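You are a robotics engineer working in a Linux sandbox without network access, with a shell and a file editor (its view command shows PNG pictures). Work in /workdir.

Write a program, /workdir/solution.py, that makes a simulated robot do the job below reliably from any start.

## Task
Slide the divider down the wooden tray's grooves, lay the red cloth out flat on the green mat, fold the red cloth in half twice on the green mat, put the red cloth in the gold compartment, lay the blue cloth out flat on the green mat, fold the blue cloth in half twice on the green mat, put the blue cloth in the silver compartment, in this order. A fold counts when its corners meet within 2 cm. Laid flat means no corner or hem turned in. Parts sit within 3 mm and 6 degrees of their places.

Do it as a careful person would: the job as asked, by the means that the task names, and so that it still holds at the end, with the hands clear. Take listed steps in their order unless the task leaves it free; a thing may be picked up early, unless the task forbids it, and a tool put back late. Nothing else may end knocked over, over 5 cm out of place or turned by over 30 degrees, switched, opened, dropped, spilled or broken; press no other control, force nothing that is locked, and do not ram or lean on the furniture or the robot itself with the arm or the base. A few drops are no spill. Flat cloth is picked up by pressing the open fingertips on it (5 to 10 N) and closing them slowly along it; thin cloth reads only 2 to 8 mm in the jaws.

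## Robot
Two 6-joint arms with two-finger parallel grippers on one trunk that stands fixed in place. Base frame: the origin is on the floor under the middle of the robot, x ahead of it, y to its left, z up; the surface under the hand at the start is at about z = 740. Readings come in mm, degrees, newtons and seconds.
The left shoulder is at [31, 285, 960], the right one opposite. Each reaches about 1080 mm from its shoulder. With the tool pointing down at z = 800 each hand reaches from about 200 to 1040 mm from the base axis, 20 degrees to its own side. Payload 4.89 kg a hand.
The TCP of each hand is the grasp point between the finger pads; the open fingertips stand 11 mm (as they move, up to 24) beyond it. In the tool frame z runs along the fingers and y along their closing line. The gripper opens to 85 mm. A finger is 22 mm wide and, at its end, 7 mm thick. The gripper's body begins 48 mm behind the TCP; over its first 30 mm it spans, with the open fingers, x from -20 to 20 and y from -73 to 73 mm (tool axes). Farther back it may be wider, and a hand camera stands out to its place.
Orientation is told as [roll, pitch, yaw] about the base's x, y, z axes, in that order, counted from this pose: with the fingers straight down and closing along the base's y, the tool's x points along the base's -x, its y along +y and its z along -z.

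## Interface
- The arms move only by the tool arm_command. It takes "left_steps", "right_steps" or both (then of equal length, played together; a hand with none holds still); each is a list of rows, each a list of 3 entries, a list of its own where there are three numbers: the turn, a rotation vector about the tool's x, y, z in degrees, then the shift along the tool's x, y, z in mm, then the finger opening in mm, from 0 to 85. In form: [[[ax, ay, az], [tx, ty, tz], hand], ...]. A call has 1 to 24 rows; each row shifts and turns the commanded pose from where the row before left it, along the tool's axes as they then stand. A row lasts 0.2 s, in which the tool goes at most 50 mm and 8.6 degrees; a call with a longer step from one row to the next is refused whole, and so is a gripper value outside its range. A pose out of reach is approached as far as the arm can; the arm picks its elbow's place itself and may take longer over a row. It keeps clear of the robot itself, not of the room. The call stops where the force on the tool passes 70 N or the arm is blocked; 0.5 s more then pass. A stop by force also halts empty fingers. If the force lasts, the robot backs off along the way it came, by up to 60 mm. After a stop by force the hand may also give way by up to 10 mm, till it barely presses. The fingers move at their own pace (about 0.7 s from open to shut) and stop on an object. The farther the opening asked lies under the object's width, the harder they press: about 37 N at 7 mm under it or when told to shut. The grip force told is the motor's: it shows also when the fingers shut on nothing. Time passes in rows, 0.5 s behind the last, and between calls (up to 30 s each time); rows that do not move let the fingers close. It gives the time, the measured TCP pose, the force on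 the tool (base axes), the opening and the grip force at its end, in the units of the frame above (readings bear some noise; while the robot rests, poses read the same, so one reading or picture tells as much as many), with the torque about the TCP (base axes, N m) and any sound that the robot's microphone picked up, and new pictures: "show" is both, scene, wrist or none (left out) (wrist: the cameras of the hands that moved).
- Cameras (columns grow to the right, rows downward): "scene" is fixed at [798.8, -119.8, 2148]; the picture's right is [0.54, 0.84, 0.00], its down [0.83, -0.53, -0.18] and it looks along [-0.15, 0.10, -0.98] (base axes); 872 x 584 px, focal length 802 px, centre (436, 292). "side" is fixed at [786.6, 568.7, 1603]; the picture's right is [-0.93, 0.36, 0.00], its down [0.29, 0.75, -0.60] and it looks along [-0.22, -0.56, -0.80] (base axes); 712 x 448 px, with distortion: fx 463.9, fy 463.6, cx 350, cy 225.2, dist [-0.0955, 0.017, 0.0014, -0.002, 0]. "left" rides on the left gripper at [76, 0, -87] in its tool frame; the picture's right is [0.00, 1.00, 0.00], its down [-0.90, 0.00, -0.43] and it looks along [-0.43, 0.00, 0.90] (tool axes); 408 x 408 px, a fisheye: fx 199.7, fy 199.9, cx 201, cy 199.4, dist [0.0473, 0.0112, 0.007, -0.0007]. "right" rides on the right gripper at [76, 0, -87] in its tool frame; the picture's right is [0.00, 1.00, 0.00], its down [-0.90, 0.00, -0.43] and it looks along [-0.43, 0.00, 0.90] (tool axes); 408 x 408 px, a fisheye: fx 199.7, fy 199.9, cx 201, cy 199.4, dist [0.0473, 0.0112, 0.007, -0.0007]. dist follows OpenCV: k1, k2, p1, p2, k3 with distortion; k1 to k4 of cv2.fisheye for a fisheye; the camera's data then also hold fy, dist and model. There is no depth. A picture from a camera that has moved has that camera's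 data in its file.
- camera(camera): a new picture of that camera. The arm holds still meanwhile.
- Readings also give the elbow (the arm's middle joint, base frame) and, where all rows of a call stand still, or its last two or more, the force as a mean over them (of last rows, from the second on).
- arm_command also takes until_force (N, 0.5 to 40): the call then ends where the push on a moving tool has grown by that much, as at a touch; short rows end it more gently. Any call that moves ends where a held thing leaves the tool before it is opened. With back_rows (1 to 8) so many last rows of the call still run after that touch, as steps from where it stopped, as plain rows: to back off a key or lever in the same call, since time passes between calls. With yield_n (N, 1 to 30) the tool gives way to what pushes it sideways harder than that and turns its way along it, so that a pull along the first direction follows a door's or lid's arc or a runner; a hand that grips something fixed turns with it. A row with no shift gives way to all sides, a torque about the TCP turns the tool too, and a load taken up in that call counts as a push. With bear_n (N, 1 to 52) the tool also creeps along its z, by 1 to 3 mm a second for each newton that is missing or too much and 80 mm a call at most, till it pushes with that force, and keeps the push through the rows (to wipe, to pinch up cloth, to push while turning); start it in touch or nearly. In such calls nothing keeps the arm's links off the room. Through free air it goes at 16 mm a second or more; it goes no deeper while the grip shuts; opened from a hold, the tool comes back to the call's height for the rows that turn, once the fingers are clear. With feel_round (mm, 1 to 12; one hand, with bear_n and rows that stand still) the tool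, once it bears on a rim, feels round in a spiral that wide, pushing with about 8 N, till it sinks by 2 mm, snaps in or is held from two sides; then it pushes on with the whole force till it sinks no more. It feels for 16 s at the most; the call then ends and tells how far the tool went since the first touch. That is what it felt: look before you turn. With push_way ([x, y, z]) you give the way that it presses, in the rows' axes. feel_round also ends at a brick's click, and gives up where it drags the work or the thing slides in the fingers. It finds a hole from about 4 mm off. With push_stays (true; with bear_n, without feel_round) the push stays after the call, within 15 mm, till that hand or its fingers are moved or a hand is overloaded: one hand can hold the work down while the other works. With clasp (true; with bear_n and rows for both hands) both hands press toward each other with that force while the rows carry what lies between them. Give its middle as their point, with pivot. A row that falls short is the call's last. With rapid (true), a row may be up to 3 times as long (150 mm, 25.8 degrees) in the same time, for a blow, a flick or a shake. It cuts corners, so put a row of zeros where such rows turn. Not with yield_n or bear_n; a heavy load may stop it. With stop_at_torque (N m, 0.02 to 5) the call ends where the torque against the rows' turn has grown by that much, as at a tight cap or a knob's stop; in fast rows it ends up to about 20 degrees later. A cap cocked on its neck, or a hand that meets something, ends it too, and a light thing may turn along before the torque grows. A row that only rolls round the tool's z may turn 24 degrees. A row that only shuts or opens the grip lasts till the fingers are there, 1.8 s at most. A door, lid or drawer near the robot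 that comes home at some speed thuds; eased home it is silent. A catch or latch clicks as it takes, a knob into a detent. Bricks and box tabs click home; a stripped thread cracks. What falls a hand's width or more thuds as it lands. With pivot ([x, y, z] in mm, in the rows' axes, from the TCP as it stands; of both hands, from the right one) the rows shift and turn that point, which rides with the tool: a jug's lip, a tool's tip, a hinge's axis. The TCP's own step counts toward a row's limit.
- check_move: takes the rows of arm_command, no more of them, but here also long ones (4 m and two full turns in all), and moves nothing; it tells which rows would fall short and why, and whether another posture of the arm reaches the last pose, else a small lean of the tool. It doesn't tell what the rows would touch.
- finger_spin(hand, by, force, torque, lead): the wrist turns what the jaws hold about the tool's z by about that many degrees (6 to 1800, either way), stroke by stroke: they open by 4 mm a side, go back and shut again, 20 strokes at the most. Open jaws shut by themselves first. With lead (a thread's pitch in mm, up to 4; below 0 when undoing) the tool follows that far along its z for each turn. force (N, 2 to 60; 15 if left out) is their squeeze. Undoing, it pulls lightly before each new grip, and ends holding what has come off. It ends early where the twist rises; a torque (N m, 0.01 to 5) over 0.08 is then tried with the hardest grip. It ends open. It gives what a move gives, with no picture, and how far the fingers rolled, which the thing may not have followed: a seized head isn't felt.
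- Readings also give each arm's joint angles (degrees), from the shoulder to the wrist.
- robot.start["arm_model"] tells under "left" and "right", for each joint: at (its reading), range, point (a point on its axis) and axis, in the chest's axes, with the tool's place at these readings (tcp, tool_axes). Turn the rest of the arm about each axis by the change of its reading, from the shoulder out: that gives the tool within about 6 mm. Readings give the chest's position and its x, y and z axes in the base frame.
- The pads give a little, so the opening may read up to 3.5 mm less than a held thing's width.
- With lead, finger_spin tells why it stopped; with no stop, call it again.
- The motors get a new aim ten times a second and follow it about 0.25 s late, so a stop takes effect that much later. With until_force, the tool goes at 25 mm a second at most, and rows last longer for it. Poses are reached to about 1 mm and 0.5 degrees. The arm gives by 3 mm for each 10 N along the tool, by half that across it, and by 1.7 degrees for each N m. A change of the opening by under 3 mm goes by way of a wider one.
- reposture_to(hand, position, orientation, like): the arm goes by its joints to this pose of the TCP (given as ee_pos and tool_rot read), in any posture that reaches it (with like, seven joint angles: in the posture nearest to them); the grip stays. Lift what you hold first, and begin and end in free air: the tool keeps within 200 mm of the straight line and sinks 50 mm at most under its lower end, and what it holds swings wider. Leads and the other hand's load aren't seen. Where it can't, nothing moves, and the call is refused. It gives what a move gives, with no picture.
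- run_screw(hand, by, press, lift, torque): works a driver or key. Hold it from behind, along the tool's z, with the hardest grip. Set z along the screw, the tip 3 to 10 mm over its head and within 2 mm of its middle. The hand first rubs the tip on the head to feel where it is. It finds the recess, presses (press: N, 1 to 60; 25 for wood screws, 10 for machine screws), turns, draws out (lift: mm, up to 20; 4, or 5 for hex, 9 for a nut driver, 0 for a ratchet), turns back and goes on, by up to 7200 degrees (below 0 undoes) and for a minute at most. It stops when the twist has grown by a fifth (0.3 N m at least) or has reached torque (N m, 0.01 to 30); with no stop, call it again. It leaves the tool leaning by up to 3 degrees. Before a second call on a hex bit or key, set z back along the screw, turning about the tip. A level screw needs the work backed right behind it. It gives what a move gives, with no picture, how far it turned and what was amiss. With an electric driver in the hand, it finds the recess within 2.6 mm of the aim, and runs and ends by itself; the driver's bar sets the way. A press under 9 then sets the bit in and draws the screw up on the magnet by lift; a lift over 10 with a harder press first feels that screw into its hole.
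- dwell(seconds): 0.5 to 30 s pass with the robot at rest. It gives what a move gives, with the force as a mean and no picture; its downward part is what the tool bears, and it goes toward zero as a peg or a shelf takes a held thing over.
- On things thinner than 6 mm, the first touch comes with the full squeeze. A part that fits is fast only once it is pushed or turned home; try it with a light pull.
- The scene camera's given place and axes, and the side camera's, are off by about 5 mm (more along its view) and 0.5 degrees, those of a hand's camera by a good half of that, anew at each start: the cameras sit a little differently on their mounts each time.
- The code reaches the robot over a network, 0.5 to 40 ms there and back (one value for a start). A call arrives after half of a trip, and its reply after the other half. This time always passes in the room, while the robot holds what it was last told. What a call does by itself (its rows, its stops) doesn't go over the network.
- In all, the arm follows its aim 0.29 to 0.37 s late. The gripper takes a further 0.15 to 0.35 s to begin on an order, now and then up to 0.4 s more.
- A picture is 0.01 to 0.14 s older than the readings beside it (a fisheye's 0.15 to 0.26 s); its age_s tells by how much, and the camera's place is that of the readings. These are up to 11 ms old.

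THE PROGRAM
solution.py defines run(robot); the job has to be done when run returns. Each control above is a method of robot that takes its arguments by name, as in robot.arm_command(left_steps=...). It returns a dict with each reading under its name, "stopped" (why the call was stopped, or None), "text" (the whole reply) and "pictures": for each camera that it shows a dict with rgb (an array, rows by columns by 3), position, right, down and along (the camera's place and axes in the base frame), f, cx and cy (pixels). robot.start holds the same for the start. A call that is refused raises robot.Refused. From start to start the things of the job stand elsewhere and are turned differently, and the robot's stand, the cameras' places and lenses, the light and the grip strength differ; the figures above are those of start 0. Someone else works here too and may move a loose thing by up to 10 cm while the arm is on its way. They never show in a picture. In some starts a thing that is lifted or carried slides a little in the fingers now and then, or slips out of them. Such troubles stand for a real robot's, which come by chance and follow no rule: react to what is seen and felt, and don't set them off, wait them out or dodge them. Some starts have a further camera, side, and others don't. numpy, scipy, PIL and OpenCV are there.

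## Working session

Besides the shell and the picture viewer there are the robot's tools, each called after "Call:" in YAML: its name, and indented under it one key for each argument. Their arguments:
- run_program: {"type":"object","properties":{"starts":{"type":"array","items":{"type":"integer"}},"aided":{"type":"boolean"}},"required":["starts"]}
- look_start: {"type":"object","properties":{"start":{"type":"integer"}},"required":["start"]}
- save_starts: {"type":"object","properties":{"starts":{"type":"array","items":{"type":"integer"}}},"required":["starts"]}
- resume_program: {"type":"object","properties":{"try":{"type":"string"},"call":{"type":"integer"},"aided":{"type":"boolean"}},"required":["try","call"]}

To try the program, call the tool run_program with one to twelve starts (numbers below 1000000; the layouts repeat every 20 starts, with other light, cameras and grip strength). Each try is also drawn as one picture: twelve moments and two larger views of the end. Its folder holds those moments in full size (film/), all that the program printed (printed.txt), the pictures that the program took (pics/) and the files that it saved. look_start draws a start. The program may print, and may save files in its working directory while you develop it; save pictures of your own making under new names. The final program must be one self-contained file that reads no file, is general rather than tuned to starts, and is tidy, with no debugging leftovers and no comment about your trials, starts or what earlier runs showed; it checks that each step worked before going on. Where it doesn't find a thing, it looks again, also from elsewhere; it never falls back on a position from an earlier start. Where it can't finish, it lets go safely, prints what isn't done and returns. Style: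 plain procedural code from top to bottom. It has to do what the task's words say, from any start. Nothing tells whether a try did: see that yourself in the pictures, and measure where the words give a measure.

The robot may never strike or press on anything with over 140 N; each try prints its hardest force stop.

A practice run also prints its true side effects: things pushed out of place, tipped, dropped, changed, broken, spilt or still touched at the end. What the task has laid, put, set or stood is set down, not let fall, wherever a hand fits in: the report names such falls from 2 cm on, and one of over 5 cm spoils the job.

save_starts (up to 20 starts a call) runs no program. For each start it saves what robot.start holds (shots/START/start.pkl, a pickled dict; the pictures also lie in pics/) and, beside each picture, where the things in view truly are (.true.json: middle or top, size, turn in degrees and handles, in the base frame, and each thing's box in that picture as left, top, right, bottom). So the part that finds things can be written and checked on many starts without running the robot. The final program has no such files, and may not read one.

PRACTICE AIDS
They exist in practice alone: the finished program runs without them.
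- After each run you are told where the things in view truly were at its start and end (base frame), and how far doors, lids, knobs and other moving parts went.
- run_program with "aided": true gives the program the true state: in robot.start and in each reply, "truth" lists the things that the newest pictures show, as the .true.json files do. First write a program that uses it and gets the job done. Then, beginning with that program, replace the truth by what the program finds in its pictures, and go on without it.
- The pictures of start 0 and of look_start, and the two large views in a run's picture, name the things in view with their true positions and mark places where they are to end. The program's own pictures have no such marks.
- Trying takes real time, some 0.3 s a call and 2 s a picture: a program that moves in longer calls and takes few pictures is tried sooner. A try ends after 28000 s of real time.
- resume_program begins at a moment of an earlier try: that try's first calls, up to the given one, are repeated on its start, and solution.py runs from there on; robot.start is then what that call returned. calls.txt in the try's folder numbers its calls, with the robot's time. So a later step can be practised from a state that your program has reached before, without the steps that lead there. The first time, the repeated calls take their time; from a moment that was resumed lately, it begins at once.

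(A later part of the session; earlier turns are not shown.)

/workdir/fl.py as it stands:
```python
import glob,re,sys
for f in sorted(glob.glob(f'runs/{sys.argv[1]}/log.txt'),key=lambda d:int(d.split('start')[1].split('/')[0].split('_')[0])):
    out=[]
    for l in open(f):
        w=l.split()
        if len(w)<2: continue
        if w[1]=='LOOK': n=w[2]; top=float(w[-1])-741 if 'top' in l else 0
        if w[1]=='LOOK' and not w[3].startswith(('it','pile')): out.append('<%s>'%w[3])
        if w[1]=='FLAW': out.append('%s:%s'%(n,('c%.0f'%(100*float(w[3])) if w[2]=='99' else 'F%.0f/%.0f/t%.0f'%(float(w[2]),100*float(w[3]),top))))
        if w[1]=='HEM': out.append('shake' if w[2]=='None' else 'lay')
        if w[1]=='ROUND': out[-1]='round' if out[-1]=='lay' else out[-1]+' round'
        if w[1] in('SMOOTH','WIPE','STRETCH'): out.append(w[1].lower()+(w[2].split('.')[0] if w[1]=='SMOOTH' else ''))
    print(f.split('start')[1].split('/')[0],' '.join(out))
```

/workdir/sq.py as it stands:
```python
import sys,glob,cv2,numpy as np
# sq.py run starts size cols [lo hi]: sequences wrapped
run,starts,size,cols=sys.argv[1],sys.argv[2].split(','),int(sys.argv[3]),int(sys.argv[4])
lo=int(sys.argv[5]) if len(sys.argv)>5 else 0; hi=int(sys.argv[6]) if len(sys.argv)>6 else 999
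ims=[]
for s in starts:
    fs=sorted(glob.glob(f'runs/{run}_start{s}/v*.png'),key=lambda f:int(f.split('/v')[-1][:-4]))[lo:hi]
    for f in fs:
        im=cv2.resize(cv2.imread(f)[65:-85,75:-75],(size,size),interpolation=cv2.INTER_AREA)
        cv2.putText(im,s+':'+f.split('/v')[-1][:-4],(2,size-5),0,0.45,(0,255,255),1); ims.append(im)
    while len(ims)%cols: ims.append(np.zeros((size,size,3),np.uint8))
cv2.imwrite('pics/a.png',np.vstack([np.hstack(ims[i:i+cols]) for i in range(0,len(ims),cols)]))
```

```bash
cd /workdir; sed -n 310,600p src/b_cloth.py
```

```text
    state.update(missed=[], dropped=end)


def best_hem(outline, corners):
    """The most promising piece of hem for two hands: its ends, the left one first, and the way into the cloth."""
    best, best_score = None, 0
    for corner in corners:
        for k in (0, 1):
            ends = [(corner['ends'][k], None)]
            ends += [(c['tip'], c) for c in corners if c is not corner and c['doubt'] < 2.5
                     and (c['index'] - corner['index']) * (2 * k - 1) % len(outline) < 1.2 * CLOTH]
            for end, second in ends:
                length = distance(end, corner['tip'])
                if corner['doubt'] > 1.5 + 3 * (coverage(outline) > 0.7) or not 105 < length < 1.05 * CLOTH:
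                    continue
                along = unit(end - corner['tip'])
                steep = abs(along[1]) < STEEPEST
                if along @ corner['ways'][k] < 0.8 or (second and -along @ second['ways'][1 - k] < 0.8):
                    continue
                if (steep and coverage(outline) < 0.5) or min(room_at(end), room_at(corner['tip'])) < 30:
                    continue
                score = (length / 60 - corner['doubt'] + 3 * (coverage(outline) > 0.7) - 1.2 * steep
                         + (0.5 - second['doubt'] + np.clip((length - 200) / 12, 0, 4.2) if second else 0)
                         - 3.5 * (misses_near(end) + misses_near(corner['tip']))
                         + state['dice'].uniform(-1, 1) * state['tries'] / 10)
                if score > best_score:
                    pair = left_first(corner['tip'], end if second else end - along * 6)
                    best, best_score = (*pair, across(along) * (2 * k - 1)), score
    return best


def bring_round(outline, turn):
    """Turns the cloth where it lies and slides it to the middle of the mat."""
    middle, along = outline.mean(0), heading(90 - turn / 2)
    aside = np.abs((outline - middle) @ across(along))
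    a, b = (outline[np.argmax((outline - middle) @ way - 2 * aside)] - way * 26 for way in (along, -along))
    log('ROUND', turn)  #dbg
    if distance(a, b) > 75:
        slide(a, b, state['mat'] - (a + b) / 2 - turned(bounding_box(outline)[0] - (a + b) / 2, turn), turn)


def lay_by_hem(a, b, inward):
    """Hangs the cloth from a hem with both hands and draws it down onto the mat. Returns the way it was drawn."""
    along = unit(a - b)
    opening = PINCH + 7 * min(2, misses_near(a) + misses_near(b))
    inset = inward * (8 + opening / 2)
    spots, turn = side_by_side(a + inset - along * 14, b + inset + along * 14)
    if not pinch(spots, opening, gentle=True):
        return iron_out(HANDS, opening)
    middle, span = (a + b) / 2 + inset, distance(a, b) - 29
    way = -turned(inward, -turn)
    hang = CLOTH - opening - 8
    end = state['mat'] + way * (CLOTH / 2 - opening + (35 if span > 0.75 * CLOTH else -8))
    start = end - way * (hang + 85)
    high = state['mat'] - way * 80
    top = hang + (25 if span > 0.75 * CLOTH else 75)
    carry(spots, [(middle, 40, turn, span, 0), (middle, 110, turn, span, 0),
                  ((middle + high) / 2, top, turn / 2, span, 0), (high, top, 0, span, 0)], rest=1)
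    if distance(a, b) < CLOTH - 8 and holds(HANDS):
        carry(spots, [(high, top, 0, 1.1 * CLOTH, 0)], until_force=3)
        span = distance(tip_of('left'), tip_of('right')) - 4
        log('SPAN', span, 'from', distance(a, b) - 29)  #dbg
    carry(spots, [(start, top, 0, span, 0), (start, hang + 18, 0, span, 0), (start + way * 45, hang - 5, 0, span, 0),
                  (end - way * 20, 45, 0, span, 0), (end + way * 8, 24, 0, span, 0)], step=35, rest=1)
    carry(spots, [(end - way * 8, 6, 0, span, 0)], step=10)
    iron_out(HANDS, opening, way, variant('pull', 0, 12))
    state.update(missed=[], dropped=end)
    return way


def smooth(outline, drawn):
    """Draws the cloth back by the two corners that trailed, which rolls out the hem that led."""
    corners, strays = four_corners(outline)
    k = np.argmin(side_middles(corners) @ drawn)
    a, b = corners[k], corners[(k + 1) % 4]
    along, inward = unit(b - a), across(unit(b - a))
    length = min(75, MAT_HALF[0] - 8 - max(abs(corner[0] - state['mat'][0]) for corner in (a, b)))
    if coverage(outline) < 0.78 or strays[k] > 15 or length < 20:
        return False
    log('SMOOTH', length)  #dbg
    slide(a + inward * 10 + along * 14, b + inward * 10 - along * 14, -inward * length)
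    return True


def wipe_corner(outline):
    """Holds the cloth down with one hand and strokes its bluntest corner outward with the other."""
    corner = max(four_corners(outline)[0], key=lambda corner: distance(corner, nearest(outline, corner)))
    outward = unit(corner - outline.mean(0))
    start = nearest(outline, corner) - outward * 16
    blunt = distance(corner, nearest(outline, corner))
    if blunt < 7 or abs(outward[1]) < STEEPEST:
        return False
    log('WIPE', blunt)  #dbg
    spots, _ = side_by_side(*left_first(start, start - outward * 125))
    hand = 'left' if outward[1] > 0 else 'right'
    if touch(spots, 4, 6):
        move({hand: [shifted(hand, outward * (30 + 2 * blunt))], other(hand): [shifted(other(hand))]},
             step=7, rest=1, bear_n=6)
        lift_off(HANDS)
    return True


def lay_flat(colour, drawn):
    """Works the cloth until it lies flat on the mat; returns its outline, or None."""
    state.update(missed=[], dropped=np.zeros(2))
    wiped, allowed = False, 8.0
    for state['tries'] in range(40):
        budget()  #dbg
        outline = find_cloth(colour, tag='it%d' % state['tries'])
        if outline is None:
            return None
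        flaw = unevenness(outline)
        log('FLAW', 99 if flaw > 99 else flaw, coverage(outline))  #dbg
        if drawn is not None and flaw > 5 and smooth(outline, drawn):
            drawn = None
        elif flaw < allowed:
            if on_mat(outline):
                return outline
            drawn = bring_round(outline, -wrap(angle_of(bounding_box(outline)[1]), 90))
        elif not wiped and coverage(outline) > 0.93 and wipe_corner(outline):
            wiped = True
        else:
            wiped = False
            allowed = min(allowed + 1.0 * (flaw < 40), 13)
            corners = find_corners(outline)
            hem = best_hem(outline, corners) if distance(outline.mean(0), state['mat']) < 160 else None
            log('HEM', hem)  #dbg
            if hem is None:
                drawn = shake_out(*best_grip(outline, corners))
            elif abs(hem[2][0]) < STEEPEST:
                drawn = bring_round(outline, wrap(45 * np.sign(hem[2][1]) - angle_of(hem[2])))
            else:
                drawn = lay_by_hem(*hem)
    return None


# ---------------------------------------------------------------- folding and putting away

def cross_line(outline, along):
    """The middles of the two opposite sides of a four-sided outline, the one towards along first."""
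    middles = side_middles(four_corners(outline)[0])
    k = np.argmax(middles @ along)
    return middles[k], middles[k - 2]


def fold(spots, opening, new_turn):
    """Lifts the pinched middle line so that both halves hang, and draws them down onto the mat."""
    a, b = (spots[h][0] for h in HANDS)
    middle, span, turn = (a + b) / 2, distance(a, b) - 1, angle_of(a - b) - 90
    way, hang = -heading(new_turn), (CLOTH - opening) / 2
    end = state['mat'] + way * (CLOTH / 4 - opening / 2)
    start = end - way * (hang + 75)
    carry(spots, [(middle, 40, turn, span, 0)], step=35, rest=new_turn == 0)
    if new_turn == 0: save(snap('left'), 'lifted')  #dbg
    carry(spots, [(middle, hang + 20, turn, span, 0), (start, hang + 20, new_turn, span, 0)], step=35, rest=1)
    carry(spots, [(start + way * 45, hang - 3, new_turn, span, -8), (end - way * 30, 25, new_turn, span, -34),
                  (end, 11 + 3 * (new_turn == 0), new_turn, span, -38)], step=25, rest=1)
    move({h: [(None, None, 14), (None, None, 14), shifted(h, way * (opening / 2 + 8), 6),
              shifted(h, way * (opening / 2 + 31), 40), shifted(h, way * (opening / 2 + 31), 110)] for h in HANDS})


def fold_once(outline):
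    opening = variant('opening1', 40, 40, 34)
    a, b = cross_line(outline, heading(90))
    along = unit(a - b)
    aside = -across(along) * variant('shift1', 0, 2)
    spots, _ = side_by_side(a - along * 14 + aside, b + along * 14 + aside)
    if not pinch(spots, opening):
        return iron_out(HANDS, opening)
    fold(spots, opening, 45)


def fold_again(outline):
    """Halves the strip. The left hand leans, so that its fingertips bear on the margin of the lower layer."""
    opening = variant('opening2', 42, 42, 36)
    a, b = cross_line(outline, heading(45))
    along = unit(a - b)
    middle = (a + b) / 2
    a, b = (np.mean([edge_ahead(outline, middle + across(along) * side * opening / 2, way) for side in (-1, 1)], 0)
            for way in (along, -along))
    lean = 30
    inset = variant('inset', 0, -2)
    spots, _ = side_by_side(a - along * (inset + HALF_FINGER * np.cos(np.radians(lean))), b + along * 13, (lean, 6))
    log('EDGE', a, along)  #dbg
    if not pinch(spots, opening):
        return iron_out(HANDS, opening)
    fold(spots, opening, 0)


def compartment(side):
    """Middle of the gold (-1) or silver (1) compartment."""
    middle, way = state['tray']
    return middle + side * way * (TRAY[0] / 4 - 2)


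def stow(outline, side):
    """Takes the packet by its crease and draws it over the rim into a compartment. False if it stays on the mat."""
    opening = variant('opening3', 28, 34)
    near, far = cross_line(outline, heading(180))
    outward, depth = unit(near - far), distance(near, far)
    a, b = cross_line(outline, heading(90))
    a, b = (edge_ahead(outline, xy, outward) - outward * (opening / 2 - 3)
            for xy in (a + unit(b - a) * 17, b + unit(a - b) * 15))
    spots, turn = side_by_side(a, b, (6, 16), -3)
    if not pinch(spots, opening, force=8, pinned=-outward):
        return iron_out(HANDS, opening, outward)
    middle, span, hang = (a + b) / 2 - outward * opening / 2, distance(a, b), depth - opening + 3
    top = hang + DIVIDER_TOP + 20
    carry(spots, [(middle - outward * 15, 40, turn, span, 0), (middle - outward * 55, hang + 20, turn, span, 0),
                  (middle - outward * 55, top, turn, span, 0)], step=30, rest=1)
    goal, turn = state['mat'], 0
    if holds(HANDS):
        goal, turn = compartment(side), wrap(angle_of(state['tray'][1]), 90)
    way = -heading(turn)
    if variant('path', 'rim', 'plumb') == 'rim':
        stations = [(-100, hang + DIVIDER_TOP + 4, -28), (-70, hang + RIM - 22, -24), (-5, 55, -12)]
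    else:
        stations = [(-62, hang + 14, -22), (-35, hang - 12, -18), (15, 35, -10)]
    stations.append((hang - depth / 2 + 2, FLOOR + 12, -4))
    carry(spots, [(goal - way * 30, top, turn, span, -24)], step=30, rest=1)
    carry(spots, [(goal + way * stations[0][0], stations[0][1], turn, span, stations[0][2])], step=16, rest=2)
    state['aim'] = {h: measured(h) for h in HANDS}
    carry(spots, [(goal + way * run, height, turn, span, tilt) for run, height, tilt in stations[1:]], step=16, rest=2)
    move({h: [shifted(h, way * stage / 2, opening=stage) for stage in (10, 16, 22)] + [(None, None, None)] * 3
          + [shifted(h, way * 13, 10), shifted(h, way * 22, 32), shifted(h, way * 22, 100)] for h in HANDS})
    return True


def is_stowed(colour, side):
    goal = compartment(side)
    outline = look_at_cloth(colour, goal, 140, FLOOR + 8, tag='stowed')
    closeup(goal + [58, 58], 45, 12, 60, 'tray'); closeup(goal + [58, 58], 225, 0, 60, 'tray')  #dbg
    return outline is not None and measures(outline)[1] < 150 and distance(bounding_box(outline)[0], goal) < 25


def unfold(outline):
    """Takes a badly folded cloth by the free edge or the free corner of its top layer and spreads it."""
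    corners = four_corners(outline)[0]
    if coverage(outline) > 0.8:
        return None
    if coverage(outline) > 0.44:
        k = np.argmax(side_middles(corners) @ heading(45))
        a, b = corners[k], corners[(k + 1) % 4]
        inward = across(unit(b - a))
        return lay_by_hem(*left_first(a + inward * 6, b + inward * 6), inward)
    corner = outline[np.argmax(outline @ heading(45))]
    return shake_out(corner - heading(45) * 42, -heading(45))


def fold_twice(colour, outline):
    """Returns the cloth's outline after both folds, or after the one that has gone wrong."""
    fold_once(outline)
    outline = look_at_cloth(colour, state['mat'], 195, 3, tag='once')
    if outline is not None and is_halved(outline):  #dbg
        for k in (-1, 1): closeup(outline[np.argmax(outline @ heading(45 + 45 * k))], 45 + 20 * k, 15, 30, 'strip')  #dbg
    for _ in range(3):
        if outline is None or not is_halved(outline):
            break
        fold_again(outline)
        outline = look_at_cloth(colour, state['mat'], 195, 3, tag='after')
    if outline is not None and area(outline) < 22000:
        outline = look_at_cloth(colour, outline.mean(0), 140, 8, tag='again')
    return outline


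def pack(colour, side):
    """Lays a cloth flat, folds it twice and puts it away; starts afresh whenever a step has gone wrong."""
    drawn = None
    for _ in range(8):
        outline = lay_flat(colour, drawn)
        if outline is None:
            return False
        outline = fold_twice(colour, outline)
        for _ in range(3):
            if outline is None or not is_quartered(outline):
                break
            for d, lean in ((45, 0), (45, 28), (5, 18), (85, 18), (225, 0)): closeup(outline[np.argmax(outline @ [1, 1])], d, lean, 34, 'packet')  #dbg
            if stow(outline, side):
                if is_stowed(colour, side):
                    return True
                outline = None
                break
            outline = look_at_cloth(colour, outline.mean(0), 140, 8, tag='again')
        drawn = None if outline is None else unfold(outline)
    return False
```

```bash
cd /workdir; cat src/c_tray.py
```

```text
# ---------------------------------------------------------------- mat, tray and divider

TRAY = (348.0, 176.0)
RIM, FLOOR, WALL = 39.0, 4.0, 6.0
DIVIDER = (163.0, 5.0, 46.0)
DIVIDER_TOP = 49.0              # as it stands in its block


def mat_in(picture):
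    patches = outlines(coloured(picture, top_view(picture, AHEAD, 550, 0), 'green'), AHEAD, 60000)
    return bounding_box(max(patches, key=area))[0] if patches else None


def feel_mat():
    """Touches the mat with the shut fingers to learn its height."""
    hand = 'left'
    move({hand: [(at(state['mat'], state['z'] + TIP + 40), None, 0)]}, rest=2)
    if move({hand: [shifted(hand, z=-70)]}, step=4, until_force=3):
        state['z'] = place_of(hand)[2] - TIP + 0.3 * state['reply'][hand + '_wrist_force'][2]
    log('MAT Z', state['z'])  #dbg
    move({hand: [shifted(hand, z=90)]})


def tray_in(picture):
    """Middle and long direction of the wooden frame that fits the tray best."""
    wood = coloured(picture, top_view(picture, AHEAD, 600, RIM / 2), 'wood').astype(np.float32)
    wood = cv2.resize(wood[:-1, :-1], (300, 300), interpolation=cv2.INTER_AREA)
    grid = np.dstack(np.meshgrid(*[np.arange(-220, 221, 4)] * 2, indexing='ij'))
    best, best_score = None, 0.4
    for turn in range(-90, 90, 3):
        way = heading(turn)
        out = np.maximum(np.abs(grid @ way) - TRAY[0] / 2, np.abs(grid @ across(way)) - TRAY[1] / 2) + WALL / 2
        frame, beside = np.abs(out) < 5, np.abs(np.abs(out) - 30) < 5
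        score = cv2.filter2D(wood, -1, frame / frame.sum() - beside / beside.sum(), borderType=cv2.BORDER_CONSTANT)
        if score.max() > best_score:
            cell = np.array(np.unravel_index(score.argmax(), score.shape))
            best, best_score = (AHEAD + 4 * cell - 598, way), score.max()
    log('TRAY SCORE', best_score)  #dbg
    return best


def wood_edge(picture, middle, outward, stations, reach, height):
    """The straight line at which wood ends, sought at stations along an edge through middle; or None."""
    steps = np.arange(-reach, reach, 0.25)
    view = plane_view(picture, middle, across(outward), stations, -steps, height)
    wood = coloured(picture, view, 'wood')
    change = np.linalg.norm(gaussian_filter1d(view, 2, axis=1, order=1), axis=2)
    points = []
    for station, is_wood, steep in zip(stations, wood, change):
        ends = np.nonzero(is_wood[:-1] & ~is_wood[1:])[0]
        ends = [end for end in ends if 6 < end < len(steps) - 8 and is_wood[end - 6:end].all()]
        if ends:
            k = ends[0] - 6 + np.argmax(steep[ends[0] - 6:ends[0] + 7])
            points.append(middle + station * across(outward) + steps[k] * outward)
    points = np.array(points)
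    for limit in (6, 3, 1.5, 0.8):
        if len(points) < 0.3 * len(stations):
            return None
        x, y, x0, y0 = cv2.fitLine(points.astype(np.float32), cv2.DIST_L1, 0, 0.01, 0.01).ravel()
        points = points[np.abs((points - [x0, y0]) @ across([x, y])) < limit]
    return fit_line(points) if len(points) > 1 else None


def measure_tray(picture, middle, way):
    """The tray's exact middle and direction from its rim, seen from above; or None."""
    for reach in (20, 6):
        lines = []
        for k in range(4):
            outward, half = turned(way, 90 * k), TRAY[1 - k % 2] / 2 - 12
            lines.append(wood_edge(picture, middle + outward * TRAY[k % 2] / 2, outward,
                                   np.arange(-half, half, 1.5), reach, RIM))
        if any(line is None for line in lines):
            return None
        a, b, c, d = [crossing(lines[k - 1], lines[k]) for k in range(4)]
        middle, way = crossing((a, c - a), (b, d - b)), unit(a + b - c - d)
    size = np.array([distance(a + b, c + d), distance(a + d, b + c)]) / 2
    log('TRAY', middle, angle_of(way), size)  #dbg
    return (middle, way) if np.abs(size / TRAY - 1).max() < 0.04 else None


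def read_labels(picture, middle, way):
    """1 if the gold compartment lies along way, -1 if against it, else None. GOLD is the stouter word."""
    slenderness = []
    for sign in (1, -1):
        grey = plane_view(picture, middle + sign * way * TRAY[0] / 4, way,
                          np.arange(-55.0, 55), np.arange(-66.0, 66), FLOOR)[..., 1]
        ink = np.argwhere(grey < 0.68 * cv2.dilate(cv2.blur(grey, (5, 5)), np.ones((21, 21))))
        if len(ink) < 150:
            return None
        extent = np.diff(np.percentile(ink, [2, 98], axis=0), axis=0)
        slenderness.append(extent.max() / extent.min())
    log('LABELS', slenderness)  #dbg
    return None if max(slenderness) < 1.12 * min(slenderness) else 1 if slenderness[0] < slenderness[1] else -1


def hand_yaw(way):
    """Yaw at which the left hand's fingers close across way."""
    return wrap(angle_of(way), 180, -80)


def locate_tray():
    """Finds the tray and keeps it with its direction from the gold to the silver compartment."""
    for height in (150, 190, 130):
        rough = search(tray_in)
        if rough is None:
            return False
        yaw = hand_yaw(across(rough[1]))
        picture = view_from('left', rough[0] + heading(yaw) * 50, height, yaw)
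        save(picture, 'tray')  #dbg
        tray = measure_tray(picture, *rough)
        gold = tray and read_labels(picture, *tray)
        if gold:
            state['tray'] = (tray[0], -gold * tray[1])
            return True
    return False


def divider_in(picture):
    """Rough middle and direction of the divider's top edge: the slim piece of wood nearest to the mat."""
    found = []
    wood = coloured(picture, top_view(picture, state['mat'], 480, state['top']), 'wood')
    for outline in outlines(wood, state['mat'], 500):
        hull = cv2.convexHull(outline.astype(np.float32))[:, 0].astype(float)
        spans = np.linalg.norm(hull[:, None] - hull, axis=2)
        a, b = hull[list(np.unravel_index(spans.argmax(), spans.shape))]
        if abs(spans.max() - DIVIDER[0]) < 30 and bounding_box(outline)[3] < 90:
            found.append(((a + b) / 2, unit(a - b)))
    found = [bar for bar in found if distance(bar[0], state['mat']) < 420]
    return min(found, key=lambda bar: distance(bar[0], state['mat']), default=None)


def measure_divider(picture, middle, way, stations, height):
    """Middle and direction of the divider's top edge, seen end-on from over the end that lies against way."""
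    sides = [wood_edge(picture, middle, sign * across(way), -sign * stations, 14, height) for sign in (1, -1)]
    if any(side is None for side in sides):
        return None
    way = unit(sum(side[1] * np.sign(side[1] @ way) for side in sides))
    a, b = [crossing(side, (middle, across(way))) for side in sides]
    middle = (a + b) / 2
    end = wood_edge(picture, middle - way * DIVIDER[0] / 2, -way, np.linspace(-1.2, 1.2, 7), 25, height)
    log('BAR', 'width', distance(a, b), 'end', end and end[0])  #dbg
    if end is None or not 3 < distance(a, b) < 12:
        return None
    return middle + way * ((end[0] - middle) @ way + DIVIDER[0] / 2), way


ENDS = np.r_[-76:-50, 50:76].astype(float)


def pick_divider():
    """Takes the standing divider by the middle of its top edge."""
    hand, aim, unseen = 'left', None, 0
    for _ in range(8):
        aim = aim or search(divider_in)
        if aim is None or unseen == 3:
            return False
        yaw = hand_yaw(aim[1])
        picture = view_from(hand, aim[0], state['top'] + 60, yaw)
        save(picture, 'divider')  #dbg
        seen = measure_divider(picture, aim[0], heading(yaw), ENDS, state['top'])
        log('DIVIDER', seen and seen[0], seen and angle_of(seen[1]), *[(t['centre'], t['yaw']) for t in [truth('dark divider')] if t])  #dbg
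        if seen is None or distance(seen[0], aim[0]) > 4 or abs(seen[1] @ across(aim[1])) > 0.03:
            aim, unseen = seen or divider_in(picture), unseen + (seen is None)
            continue
        grasp = at(seen[0], state['z'] + state['top'])
        move({hand: [(grasp + [0, 0, 35], down(hand_yaw(seen[1])), 30)]})
        if not move({hand: [(grasp, None, None)]}, step=5, rest=2, until_force=8):
            move({hand: [(None, None, 10), (None, None, 0)]}, rest=2)
            if 1 < opening_of(hand) < 8:
                move({hand: [shifted(hand, z=20)]}, step=8)
                state['top'] = DIVIDER[2]
                move({hand: [shifted(hand, z=35)]})
                if opening_of(hand) > 1:
                    return True
        move({hand: [(None, None, 30), shifted(hand, z=90)]})
        aim = None
    return False


def plate_in(picture):
    """Both ends of the divider's broad face, which are the higher the wider they look; or None."""
    dark = coloured(picture, top_view(picture, state['mat'], 480, DIVIDER[1]), 'dark wood').astype(np.uint8)
    dark = cv2.morphologyEx(dark, cv2.MORPH_OPEN, cv2.getStructuringElement(cv2.MORPH_ELLIPSE, (15, 15)))
    for outline in sorted(outlines(dark, state['mat'], 3000), key=area, reverse=True):
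        middle, way, length, width = bounding_box(outline)
        if 90 < length < 260 and 35 < width < 90:
            along, aside = (outline - middle) @ way, (outline - middle) @ across(way)
            sides = [(np.abs(along) < 0.38 * length) & (sign * aside > 0) for sign in (1, -1)]
            ends = []
            for end in (-length / 2, length / 2):
                a, b = (np.polyval(np.polyfit(along[side], aside[side], 1), end) for side in sides)
                ray = at(middle + way * end + across(way) * (a + b) / 2, state['z'] + DIVIDER[1]) - picture['position']
                ends.append(picture['position'] + ray * min(1, DIVIDER[2] / max(a - b - 1, 1)))
            return np.array(ends)
    return None


def find_fallen_divider():
    """The middle of the fallen divider's upper face and the direction of its length; or None."""
    ends = search(plate_in)
    for _ in range(2):
        if ends is None:
            return None
        yaw = hand_yaw((ends[1] - ends[0])[:2])
        picture = view_from('left', ends.mean(0)[:2] + heading(yaw) * CAMERA_PLACE[0], 135, yaw)
        save(picture, 'plate')  #dbg
        ends = plate_in(picture)
        log('PLATE', ends, *[(t['centre'], t['yaw'], t['tilt']) for t in [truth('dark divider')] if t])  #dbg
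    if ends is None or abs(distance(*ends) - DIVIDER[0]) > 30:
        return None
    if ends[:, 2].max() < state['z'] + 22:
        ends[:, 2] = state['z'] + DIVIDER[1]
    return ends.mean(0), unit(ends[1] - ends[0])


def grip_width(hand, point, way):
    """Grips the fallen divider across its width at a point of its upper face, and lifts it."""
    yaw = wrap(angle_of(way), 180, -45 * SIDE[hand])
    axes = tilted(across(unit(way[:2])), -np.degrees(np.arcsin(way[2]))) @ down(yaw)
    inward = axes[:, 2]
    move({hand: [(point - inward * 130, axes, 64), (point - inward * 32, None, None)],
          other(hand): [parked(other(hand))] * 2}, rest=1)
    move({hand: [(point - inward * 5, None, None)]}, step=3, until_force=3)
    relief = 3.5 + 0.3 * max(0, state['reply'][hand + '_wrist_force'][2])
    move({hand: [(place_of(hand) - inward * relief, None, None), (None, None, 52), (None, None, 36)]}, rest=3)
    held = 40 < opening_of(hand) < 50
    log('WIDTH', opening_of(hand))  #dbg
    move({hand: [shifted(hand, z=20, opening=None if held else 64), shifted(hand, z=110)]}, step=20)
    return held and opening_of(hand) > 40


def hand_over():
    """Passes the divider from the right hand, which has it by its width, to the left, which takes its top edge."""
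    way, middle = heading(20), at(state['mat'], state['z'] + 150)
    giver, taker = tilted(way, 45) @ down(20), tilted(way, -45) @ down(-160)
    edge = middle - taker[:, 2] * DIVIDER[2] / 2
    move({'right': [(middle - at(way, 0) * 58 - giver[:, 2] * 20.5, giver, None)],
          'left': [(edge - taker[:, 2] * 150, taker, 30)]}, step=35)
    if opening_of('right') > 40 and not move({'left': [(edge - taker[:, 2] * 40, None, None)]}, rest=1):
        if not move({'left': [(edge, None, None)]}, step=5, rest=1, until_force=8):
            move({'left': [(None, None, 10), (None, None, 0)]}, rest=2)
    taken = 1 < opening_of('left') < 8
    log('HANDOVER', opening_of('left'), opening_of('right'))  #dbg
    if taken:
        move({'right': [(None, None, 66)]}, rest=2)
        move({'right': [(place_of('right') - giver[:, 2] * 90, None, None), parked('right')]})
    else:
        move({'left': [(None, None, 30), (edge - taker[:, 2] * 150, None, None), parked('left')]})
    return taken


def lay_divider(hand):
    """Lays the divider, held by its width, on the middle of the mat."""
    axes = down(20)
    move({hand: [(at(state['mat'], state['z'] + 130), axes, None), (at(state['mat'], state['z'] + 60), None, None)]},
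         step=35)
    move({hand: [(at(state['mat'], state['z'] + TIP - 1), None, None)]}, step=5, rest=1, until_force=15)
    move({hand: [(None, None, 64), (None, None, 64), shifted(hand, z=100)]})


def stand_divider():
    """Stands the divider, held by its top edge, on the mat and lets go of it."""
    hand, z = 'left', state['z'] + DIVIDER[2]
    axes = down(hand_yaw(across(state['tray'][1])))
    move({hand: [(at(state['mat'], z + RIM + 22), axes, None), (at(state['mat'], z + 25), None, None)]}, step=35)
    move({hand: [(at(state['mat'], z - 8), None, None)]}, step=4, until_force=6)
    move({hand: [(None, None, 9)]}, rest=2)
    move({hand: [(None, None, 30), shifted(hand, z=70)]}, step=20)


def raise_divider():
    """Brings a fallen divider to the middle of the mat, or from there onto its edge. False if none lies about."""
    found = find_fallen_divider()
    if found is None:
        return False
    middle, way = found
    if way[2] != 0 or distance(middle[:2], state['mat']) > 130:
        if grip_width('left', middle, way):
            lay_divider('left')
    elif grip_width('right', middle - at(heading(wrap(angle_of(way), 180, 45)), 0) * 58, way):
        stand_divider() if hand_over() else lay_divider('right')
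    return True


def divider_pose(point, offset, height, yaw, pitch=0.0):
    """Waypoint that brings a point of the held divider, given in the tool frame, to offset and height."""
    axes = tilted(across(heading(yaw)), -pitch) @ down(yaw)
    return at(offset, state['z'] + height) - axes @ point, axes, None


def enter_grooves(middle, way):
    """Feels for the far groove with one corner of the divider, levels it and slides it down."""
    hand, yaw = 'left', hand_yaw(across(way))
    along = heading(yaw)
    corner = np.array([DIVIDER[0] / 2, 0, DIVIDER[2] - 7])
    for aside in (0, 2.5, -2.5, 5, -5):
        wall = middle + way * aside - along * (TRAY[1] / 2 - WALL)
        for _ in range(2):
            settle({hand: [divider_pose(corner, wall + along * 4, RIM + 12, yaw, 5)]}, step=20)
        free = state['reply'][hand + '_wrist_force'][2]
        stopped = move({hand: [divider_pose(corner, wall + along * 4, RIM, yaw, 5)]}, step=3, rest=2, until_force=2.5)
        log('ENTER', aside, stopped is not None, state['reply'][hand + '_wrist_force'][2] - free)  #dbg
        if not stopped and state['reply'][hand + '_wrist_force'][2] < free + 2:
            break
    else:
        return
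    move({hand: [divider_pose(corner, wall - along * 1.0, RIM, yaw, 5)]}, step=2, rest=1)
    level = [divider_pose(corner, wall - along * 1.5, RIM, yaw, pitch) for pitch in (4, 3, 2, 1, 0)]
    if not move({hand: level}, rest=1, until_force=6):
        move({hand: [divider_pose(corner, wall - along * 1.0, FLOOR + 1, yaw)]}, step=4, until_force=12)


def insert_divider():
    """Carries the held divider over the tray and slides it down the grooves to the floor."""
    hand, clear = 'left', state['z'] + RIM + DIVIDER[2] + 22
    for _ in range(3):
        middle, way = state['tray']
        move({hand: [(at(middle - way * 25, clear), down(hand_yaw(across(way))), None)]}, step=35, rest=3)
        picture = snap(hand)
        save(picture, 'hover')  #dbg
        tray = measure_tray(picture, middle, way)
        log('HELD', opening_of(hand), *[(t['centre'], t['yaw'], t['tilt']) for t in [truth('dark divider'), truth('wooden cloth tray')] if t])  #dbg
        if opening_of(hand) < 1:
            return False
        if tray is not None:
            state['tray'] = tray
            enter_grooves(*tray)
            depth = place_of(hand)[2] - DIVIDER[2] - state['z'] - FLOOR
            log('DEPTH', depth)  #dbg
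            if depth < 8:
                move({hand: [(None, None, 30)]}, rest=1)
                move({hand: [shifted(hand, z=60)]}, step=20)
                return True
            break
        rough = tray_in(picture)
        if rough is not None:
            state['tray'] = (rough[0], rough[1] * np.sign(rough[1] @ way))
    move({hand: [(at(place_of(hand), clear), None, None)]}, step=15)
    stand_divider()
    return False


def divider_seated():
    """Checks that the divider stands across the tray's middle, and presses it home."""
    hand = 'left'
    middle, way = state['tray']
    yaw = hand_yaw(across(way))
    picture = view_from(hand, middle, 120, yaw)
    save(picture, 'seated')  #dbg
    state['tray'] = middle, way = measure_tray(picture, middle, way) or state['tray']
    bar = measure_divider(picture, middle, heading(yaw), np.arange(-62.0, 62), FLOOR + DIVIDER[2])
    if bar is None or abs((bar[0] - middle) @ way) > 3 or abs(bar[1] @ way) > 0.04:
        return False
    top = state['z'] + FLOOR + DIVIDER[2] + TIP
    move({hand: [(at(middle, top + 14), down(yaw + 90), 0)]}, rest=1)
    touched = move({hand: [(at(middle, top - 9), None, None)]}, step=3, until_force=12)
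    proud = place_of(hand)[2] - top
    log('PROUD', touched is not None, proud)  #dbg
    move({hand: [shifted(hand, z=60)]})
    return bool(touched) and proud < 2.5


def fit_divider():
    state['top'], inserted = DIVIDER_TOP, False
    for attempt in range(10):
        if attempt and raise_divider():
            continue
        inserted |= pick_divider() and insert_divider()
        if inserted and divider_seated():
            return True
    return False
```

```bash
cd /workdir; nproc; python3 fl.py '019_*' | cut -c1-420; python3 sq.py 019 0,3,5 150 13
```

```text
2
0 2:c20 shake 3:c43 lay 4:c42 lay 5:c72 lay 6:c78 lay 7:c78 lay 8:c79 round 9:c80 lay 10:c80 lay 11:c84 smooth75 12:F6/98/t8 <once> <after> <again> 16:c59 lay 17:c85 smooth56 18:F27/93/t21 wipe 19:c88 lay 20:F11/93/t10 smooth75 21:F7/96/t9 <once> <after> <again> <stowed>
1 2:c20 shake 3:c42 lay 4:c63 lay 5:F23/90/t21 smooth75 6:F8/96/t9 <once> <after> <again> <stowed> 12:c24 shake 13:c47 lay 14:c33 shake 15:c34 shake 16:c36 shake 17:c39 lay 18:c72 lay 19:c86 smooth47 20:F29/96/t14 wipe 21:F23/92/t20 lay 22:c83 smooth75 23:F26/95/t19 wipe 24:c86 lay 25:F27/94/t14 wipe
2 2:c20 shake 3:c48 lay 4:c53 lay 5:c60 round 6:c58 lay 8:c49 shake 9:c37 lay 10:c71 lay 11:c70 round 12:c70 lay 13:F20/90/t19 smooth75 14:F11/96/t12 wipe 15:c87 lay 16:c86 smooth75 17:F6/98/t7 <once> <after> <again> 21:c52 shake 22:c52 shake
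3 2:c20 shake 3:c39 lay 5:c37 shake 6:c38 lay 7:c75 lay 8:c73 lay 9:c73 lay 10:c70 round 11:c72 lay 12:c71 lay 13:c70 lay 14:F24/89/t22 smooth51 15:F8/97/t9 <once> <after> <again> <stowed> 21:c24 shake 22:c31 lay 23:c63 lay 24:F10/98/t15 smooth75
4 2:c19 shake 3:c32 shake 4:c42 lay 5:c40 shake 6:c29 lay 7:c44 lay 9:c51 shake 10:c58 round 11:c60 lay 13:c51 shake 14:c38 lay 15:c56 lay 16:c84 smooth75 17:F9/94/t14 lay 18:c86 smooth75 19:F7/96/t10 <once> <after> <again> <stowed>
5 2:c19 shake 3:c36 lay 4:c82 smooth51 5:F10/95/t15 lay 6:c35 lay 7:c45 lay 8:c73 lay 9:c87 smooth60 10:F10/96/t13 wipe 11:c87 lay 13:c30 lay 14:c26 shake 15:c32 shake 16:c23 shake 17:c24 shake 18:c19 shake 19:c23 lay 20:c24 shake 21:c25 shake 23:c30 lay 25:c36 shake
6 2:c20 shake 3:c41 lay 4:c44 lay 5:c43 lay 6:c59 round 7:c59 lay 8:F23/88/t19 smooth75 9:F6/96/t10 <once> <after> <again> <stowed> 15:c24 shake 16:c44 lay 17:c44 shake 18:c52 shake
7 2:c20 shake 3:c34 shake 4:c68 lay 5:c69 lay 6:F29/90/t19 smooth75 7:F14/93/t13 lay 8:F23/90/t18 smooth75 9:F15/94/t14 lay 10:F34/89/t18 smooth75 11:F17/95/t14 wipe 12:c85 lay 13:c87 smooth75 14:F14/95/t13 lay 15:F23/90/t18 smooth75 16:F17/94/t13 wipe 17:c85 lay 18:F30/88/t18 smooth75 19:F16/94/t13 lay 20:c86 smooth75 21:F14/95/t14 lay 22:F26/89/t17 smooth75 23:F16/95/t13 lay 24:F26/91/t18 smooth75 25:F16/95/t13 lay
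8 2:c20 shake 3:c36 lay 4:c36 shake 5:c59 lay 6:c80 smooth75 7:F34/92/t22 lay 8:F18/92/t16 smooth75 9:F6/97/t8 <once> <after> <again> 13:c28 lay 14:c28 lay 15:c51 round 16:c50 lay 17:F34/90/t23 smooth48 18:F9/97/t12 lay 19:c37 shake 20:c47 lay 21:c43 lay 22:c48 shake 23:c40 lay 24:c39 shake
9 2:c19 shake 3:c34 lay 4:c37 shake 5:c50 lay 6:c84 smooth35 7:F36/91/t24 lay 8:c87 smooth75 9:F7/97/t12 <once> <after> <again> <stowed> 15:c24 shake 16:c54 lay 17:c55 round 18:c50 lay 19:c50 lay 20:c85 smooth75 21:F18/97/t10 wipe 22:F14/91/t12 lay 23:F14/93/t17 smooth75 24:F13/99/t9 wipe 25:c87 lay 26:F11/96/t10 smooth75
10 2:c20 shake 3:c61 lay 4:c77 lay 5:c84 smooth75 6:F13/96/t13 wipe 7:F15/90/t15 lay 8:F22/90/t18 smooth75 9:F8/97/t10 <once> <after> <again> <stowed> 15:c24 shake 17:c26 shake 18:c31 shake 19:c43 lay 20:c38 lay 21:c42 shake 22:c36 shake 23:c54 lay
11 2:c20 shake 3:c46 lay 4:c48 shake 5:c64 round 6:c64 lay 7:F24/93/t29 smooth59 8:F22/95/t15 wipe 9:F15/91/t15 lay 10:F20/92/t19 smooth75 11:F9/98/t12 <once> <after> <again> <stowed>
```

View /workdir/pics/a.png

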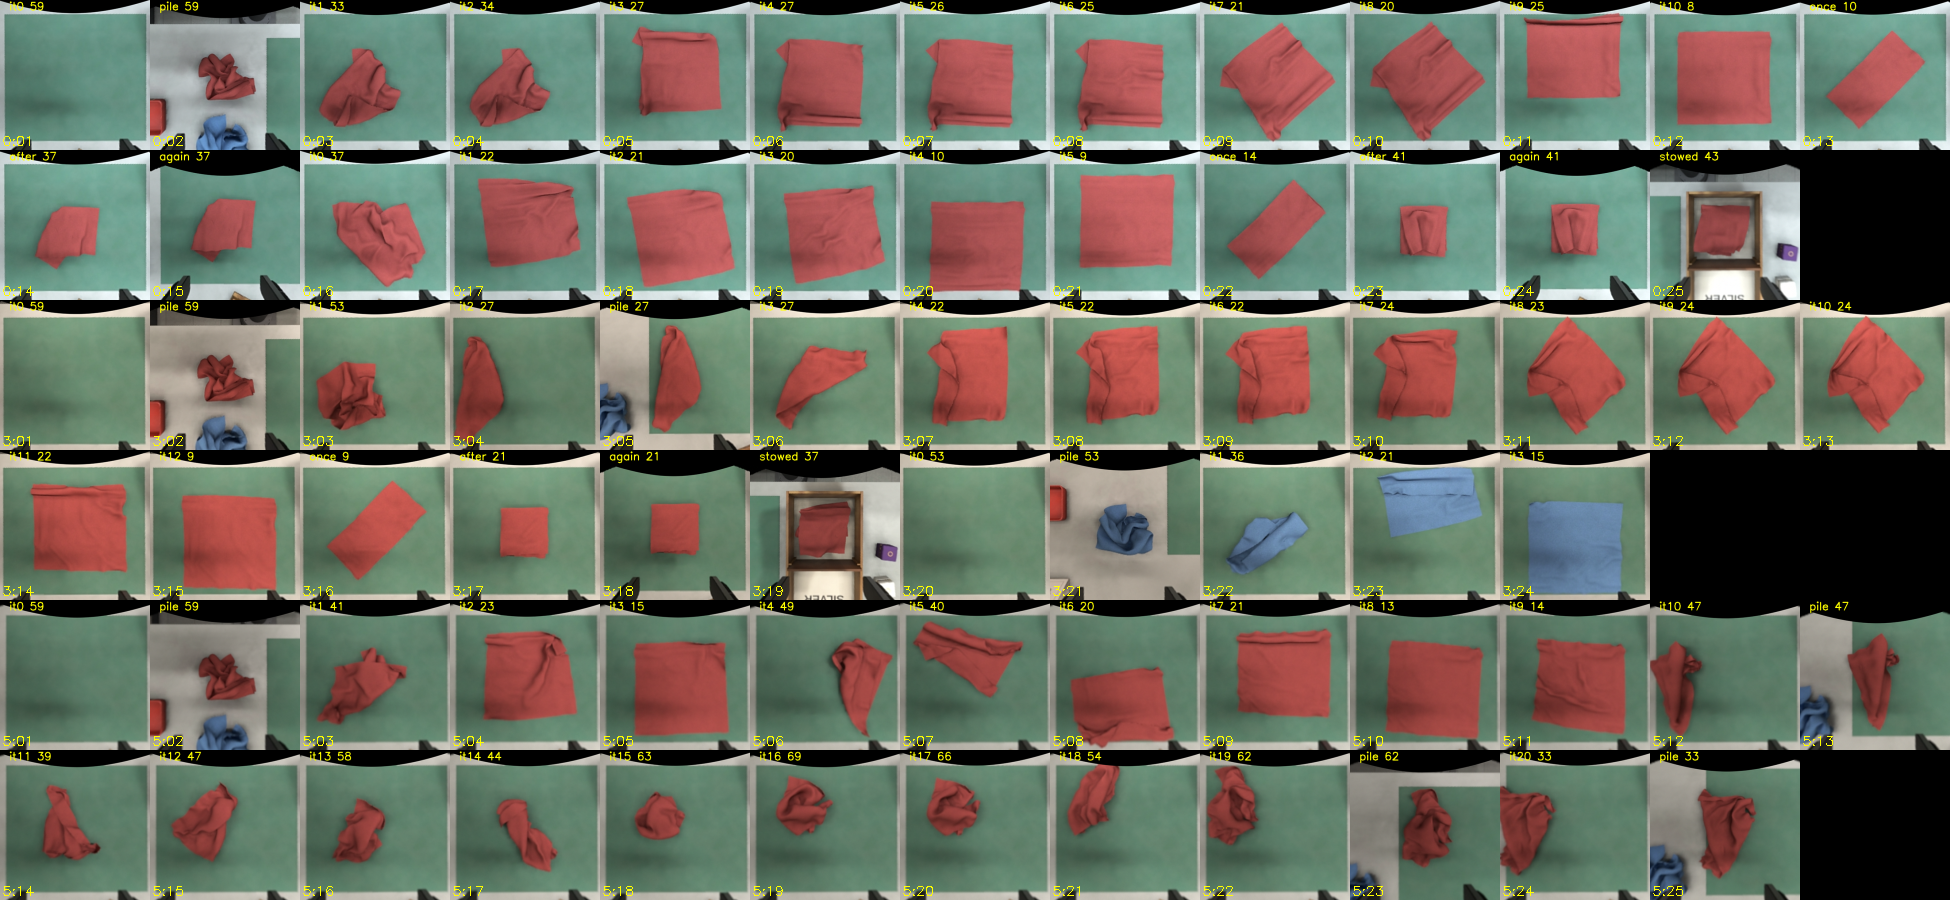

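```bash
cd /workdir; ls runs | sed 's/_start.*//' | sort | uniq -c | tr '\n' ' '; cat gs.py; for r in 014 015 016 019; do echo == $r; python3 gs.py $r | cut -c1-300 | tail -25; done
```

```text
      1 002       4 003       3 004       8 005       1 006       1 007       9 008      12 009      12 010       3 011      12 012      12 013      12 014      12 015      12 016       3 017       4 018      12 019 import glob,re,sys,collections,numpy as np
H=collections.defaultdict(collections.Counter); SQ=[]
for run in sys.argv[1:]:
  for f in glob.glob(f'runs/{run}_*/log.txt'):
    L=open(f).read().splitlines(); cov=0; kind='?'; var={}
    for i,l in enumerate(L):
        w=l.split()
        if len(w)<2: continue
        if w[1]=='FLAW': cov=float(w[3])
        if w[1]=='HEM': kind='shake' if w[2]=='None' else 'lay'
        if w[1]=='VARIANT':
            var[w[2]]=w[3]
            if w[2] in('shift1','opening1'): kind='fold1'
            if w[2]=='opening2': kind='fold2'
            if w[2]=='opening3': kind='stow'
        if w[1]=='SQUEEZE': SQ.append(l[7:])
        if w[1]=='MOMENT': op=[float(x) for x in re.findall(r' o([\d.-]+) g',L[i-1])]
        if w[1]=='PINCH' and '[' in l:
            os_=eval(re.search(r'\[.*?\]',l)[0])
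            for o,o0 in zip(os_,op):
                r='miss' if o<0.8 else 'one' if o<1.45 else 'strut' if o>5.5 else 'ok'
                H[(kind,'flat' if cov>0.7 else 'heap',int(round(o0/7)*7))][r]+=1
                for k in ('last','shut','press'):
                    if k in var: H[(k,var[k],0)][r]+=1
for k in sorted(H,key=str): print(k,dict(H[k]))
print(len(SQ),SQ[:6])
== 014
== 015
== 016
('fold1', 'flat', 42) {'strut': 3, 'ok': 15}
('fold2', 'flat', 35) {'ok': 4}
('fold2', 'flat', 42) {'ok': 12, 'strut': 2}
('last', '12', 0) {'ok': 122, 'one': 6, 'strut': 5, 'miss': 8}
('last', '5.5', 0) {'ok': 103, 'strut': 4, 'miss': 11, 'one': 13}
('lay', 'flat', 28) {'ok': 77, 'one': 4, 'miss': 6, 'strut': 1}
('lay', 'flat', 35) {'ok': 4}
('lay', 'heap', 28) {'ok': 62, 'miss': 9, 'one': 12, 'strut': 1}
('lay', 'heap', 35) {'ok': 6}
('lay', 'heap', 42) {'miss': 1, 'ok': 3}
('shake', 'heap', 28) {'ok': 1}
('shake', 'heap', 35) {'ok': 25, 'one': 3, 'miss': 3, 'strut': 1}
('shake', 'heap', 42) {'ok': 3}
('stow', 'flat', 28) {'ok': 3, 'strut': 1}
('stow', 'flat', 35) {'ok': 10}
86 ['SQUEEZE 4.5 [[2.9, 9.7]] [[2.5, 40.0]]', 'SQUEEZE 4.5 [[4.2, 9.6]] [[2.7, 41.4]]', 'SQUEEZE 4.5 [[2.2, 7.4], [3.7, 7.4]] [[1.8, 41.0], [2.3, 40.7]]', 'SQUEEZE 4.5 [[2.2, 7.8]] [[2.1, 41.4]]', 'SQUEEZE 4.5 [[6.2, 4.3]] [[6.2, 4.4]]', 'SQUEEZE 6 [[6.2, 4.4]] [[6.2, 3.9]]']
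== 019
('fold1', 'flat', 35) {'ok': 14}
('fold1', 'flat', 42) {'ok': 8}
('fold2', 'flat', 35) {'ok': 6, 'miss': 1}
('fold2', 'flat', 42) {'strut': 2, 'ok': 13, 'one': 3}
('lay', 'flat', 28) {'ok': 66, 'miss': 5, 'one': 1}
('lay', 'flat', 35) {'ok': 3, 'miss': 3}
('lay', 'heap', 28) {'ok': 85, 'miss': 11, 'strut': 5, 'one': 3}
('lay', 'heap', 35) {'ok': 4}
('shake', 'heap', 28) {'ok': 3, 'miss': 1}
('shake', 'heap', 35) {'ok': 38, 'miss': 4, 'strut': 2}
('shake', 'heap', 42) {'ok': 1}
('stow', 'flat', 28) {'ok': 6}
('stow', 'flat', 35) {'ok': 7, 'strut': 3}
52 ['SQUEEZE 4.5 [[2.1, 0.0]] [[0.0, 27.5]]', 'SQUEEZE 4.5 [[1.6, 0.9]] [[0.3, 32.5]]', 'SQUEEZE 4.5 [[4.1, 11.0]] [[2.9, 38.5]]', 'SQUEEZE 4.5 [[3.2, 10.5]] [[2.4, 38.7]]', 'SQUEEZE 4.5 [[1.7, 0.1]] [[0.3, 31.2]]', 'SQUEEZE 4.5 [[3.0, 2.8]] [[2.5, 20.6]]']Traceback (most recent call last):
  File "/workdir/gs.py", line 20, in <module>
    for o,o0 in zip(os_,op):
                        ^^
NameError: name 'op' is not defined. Did you mean: 'np'?
Traceback (most recent call last):
  File "/workdir/gs.py", line 20, in <module>
    for o,o0 in zip(os_,op):
                        ^^
NameError: name 'op' is not defined. Did you mean: 'np'?
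```

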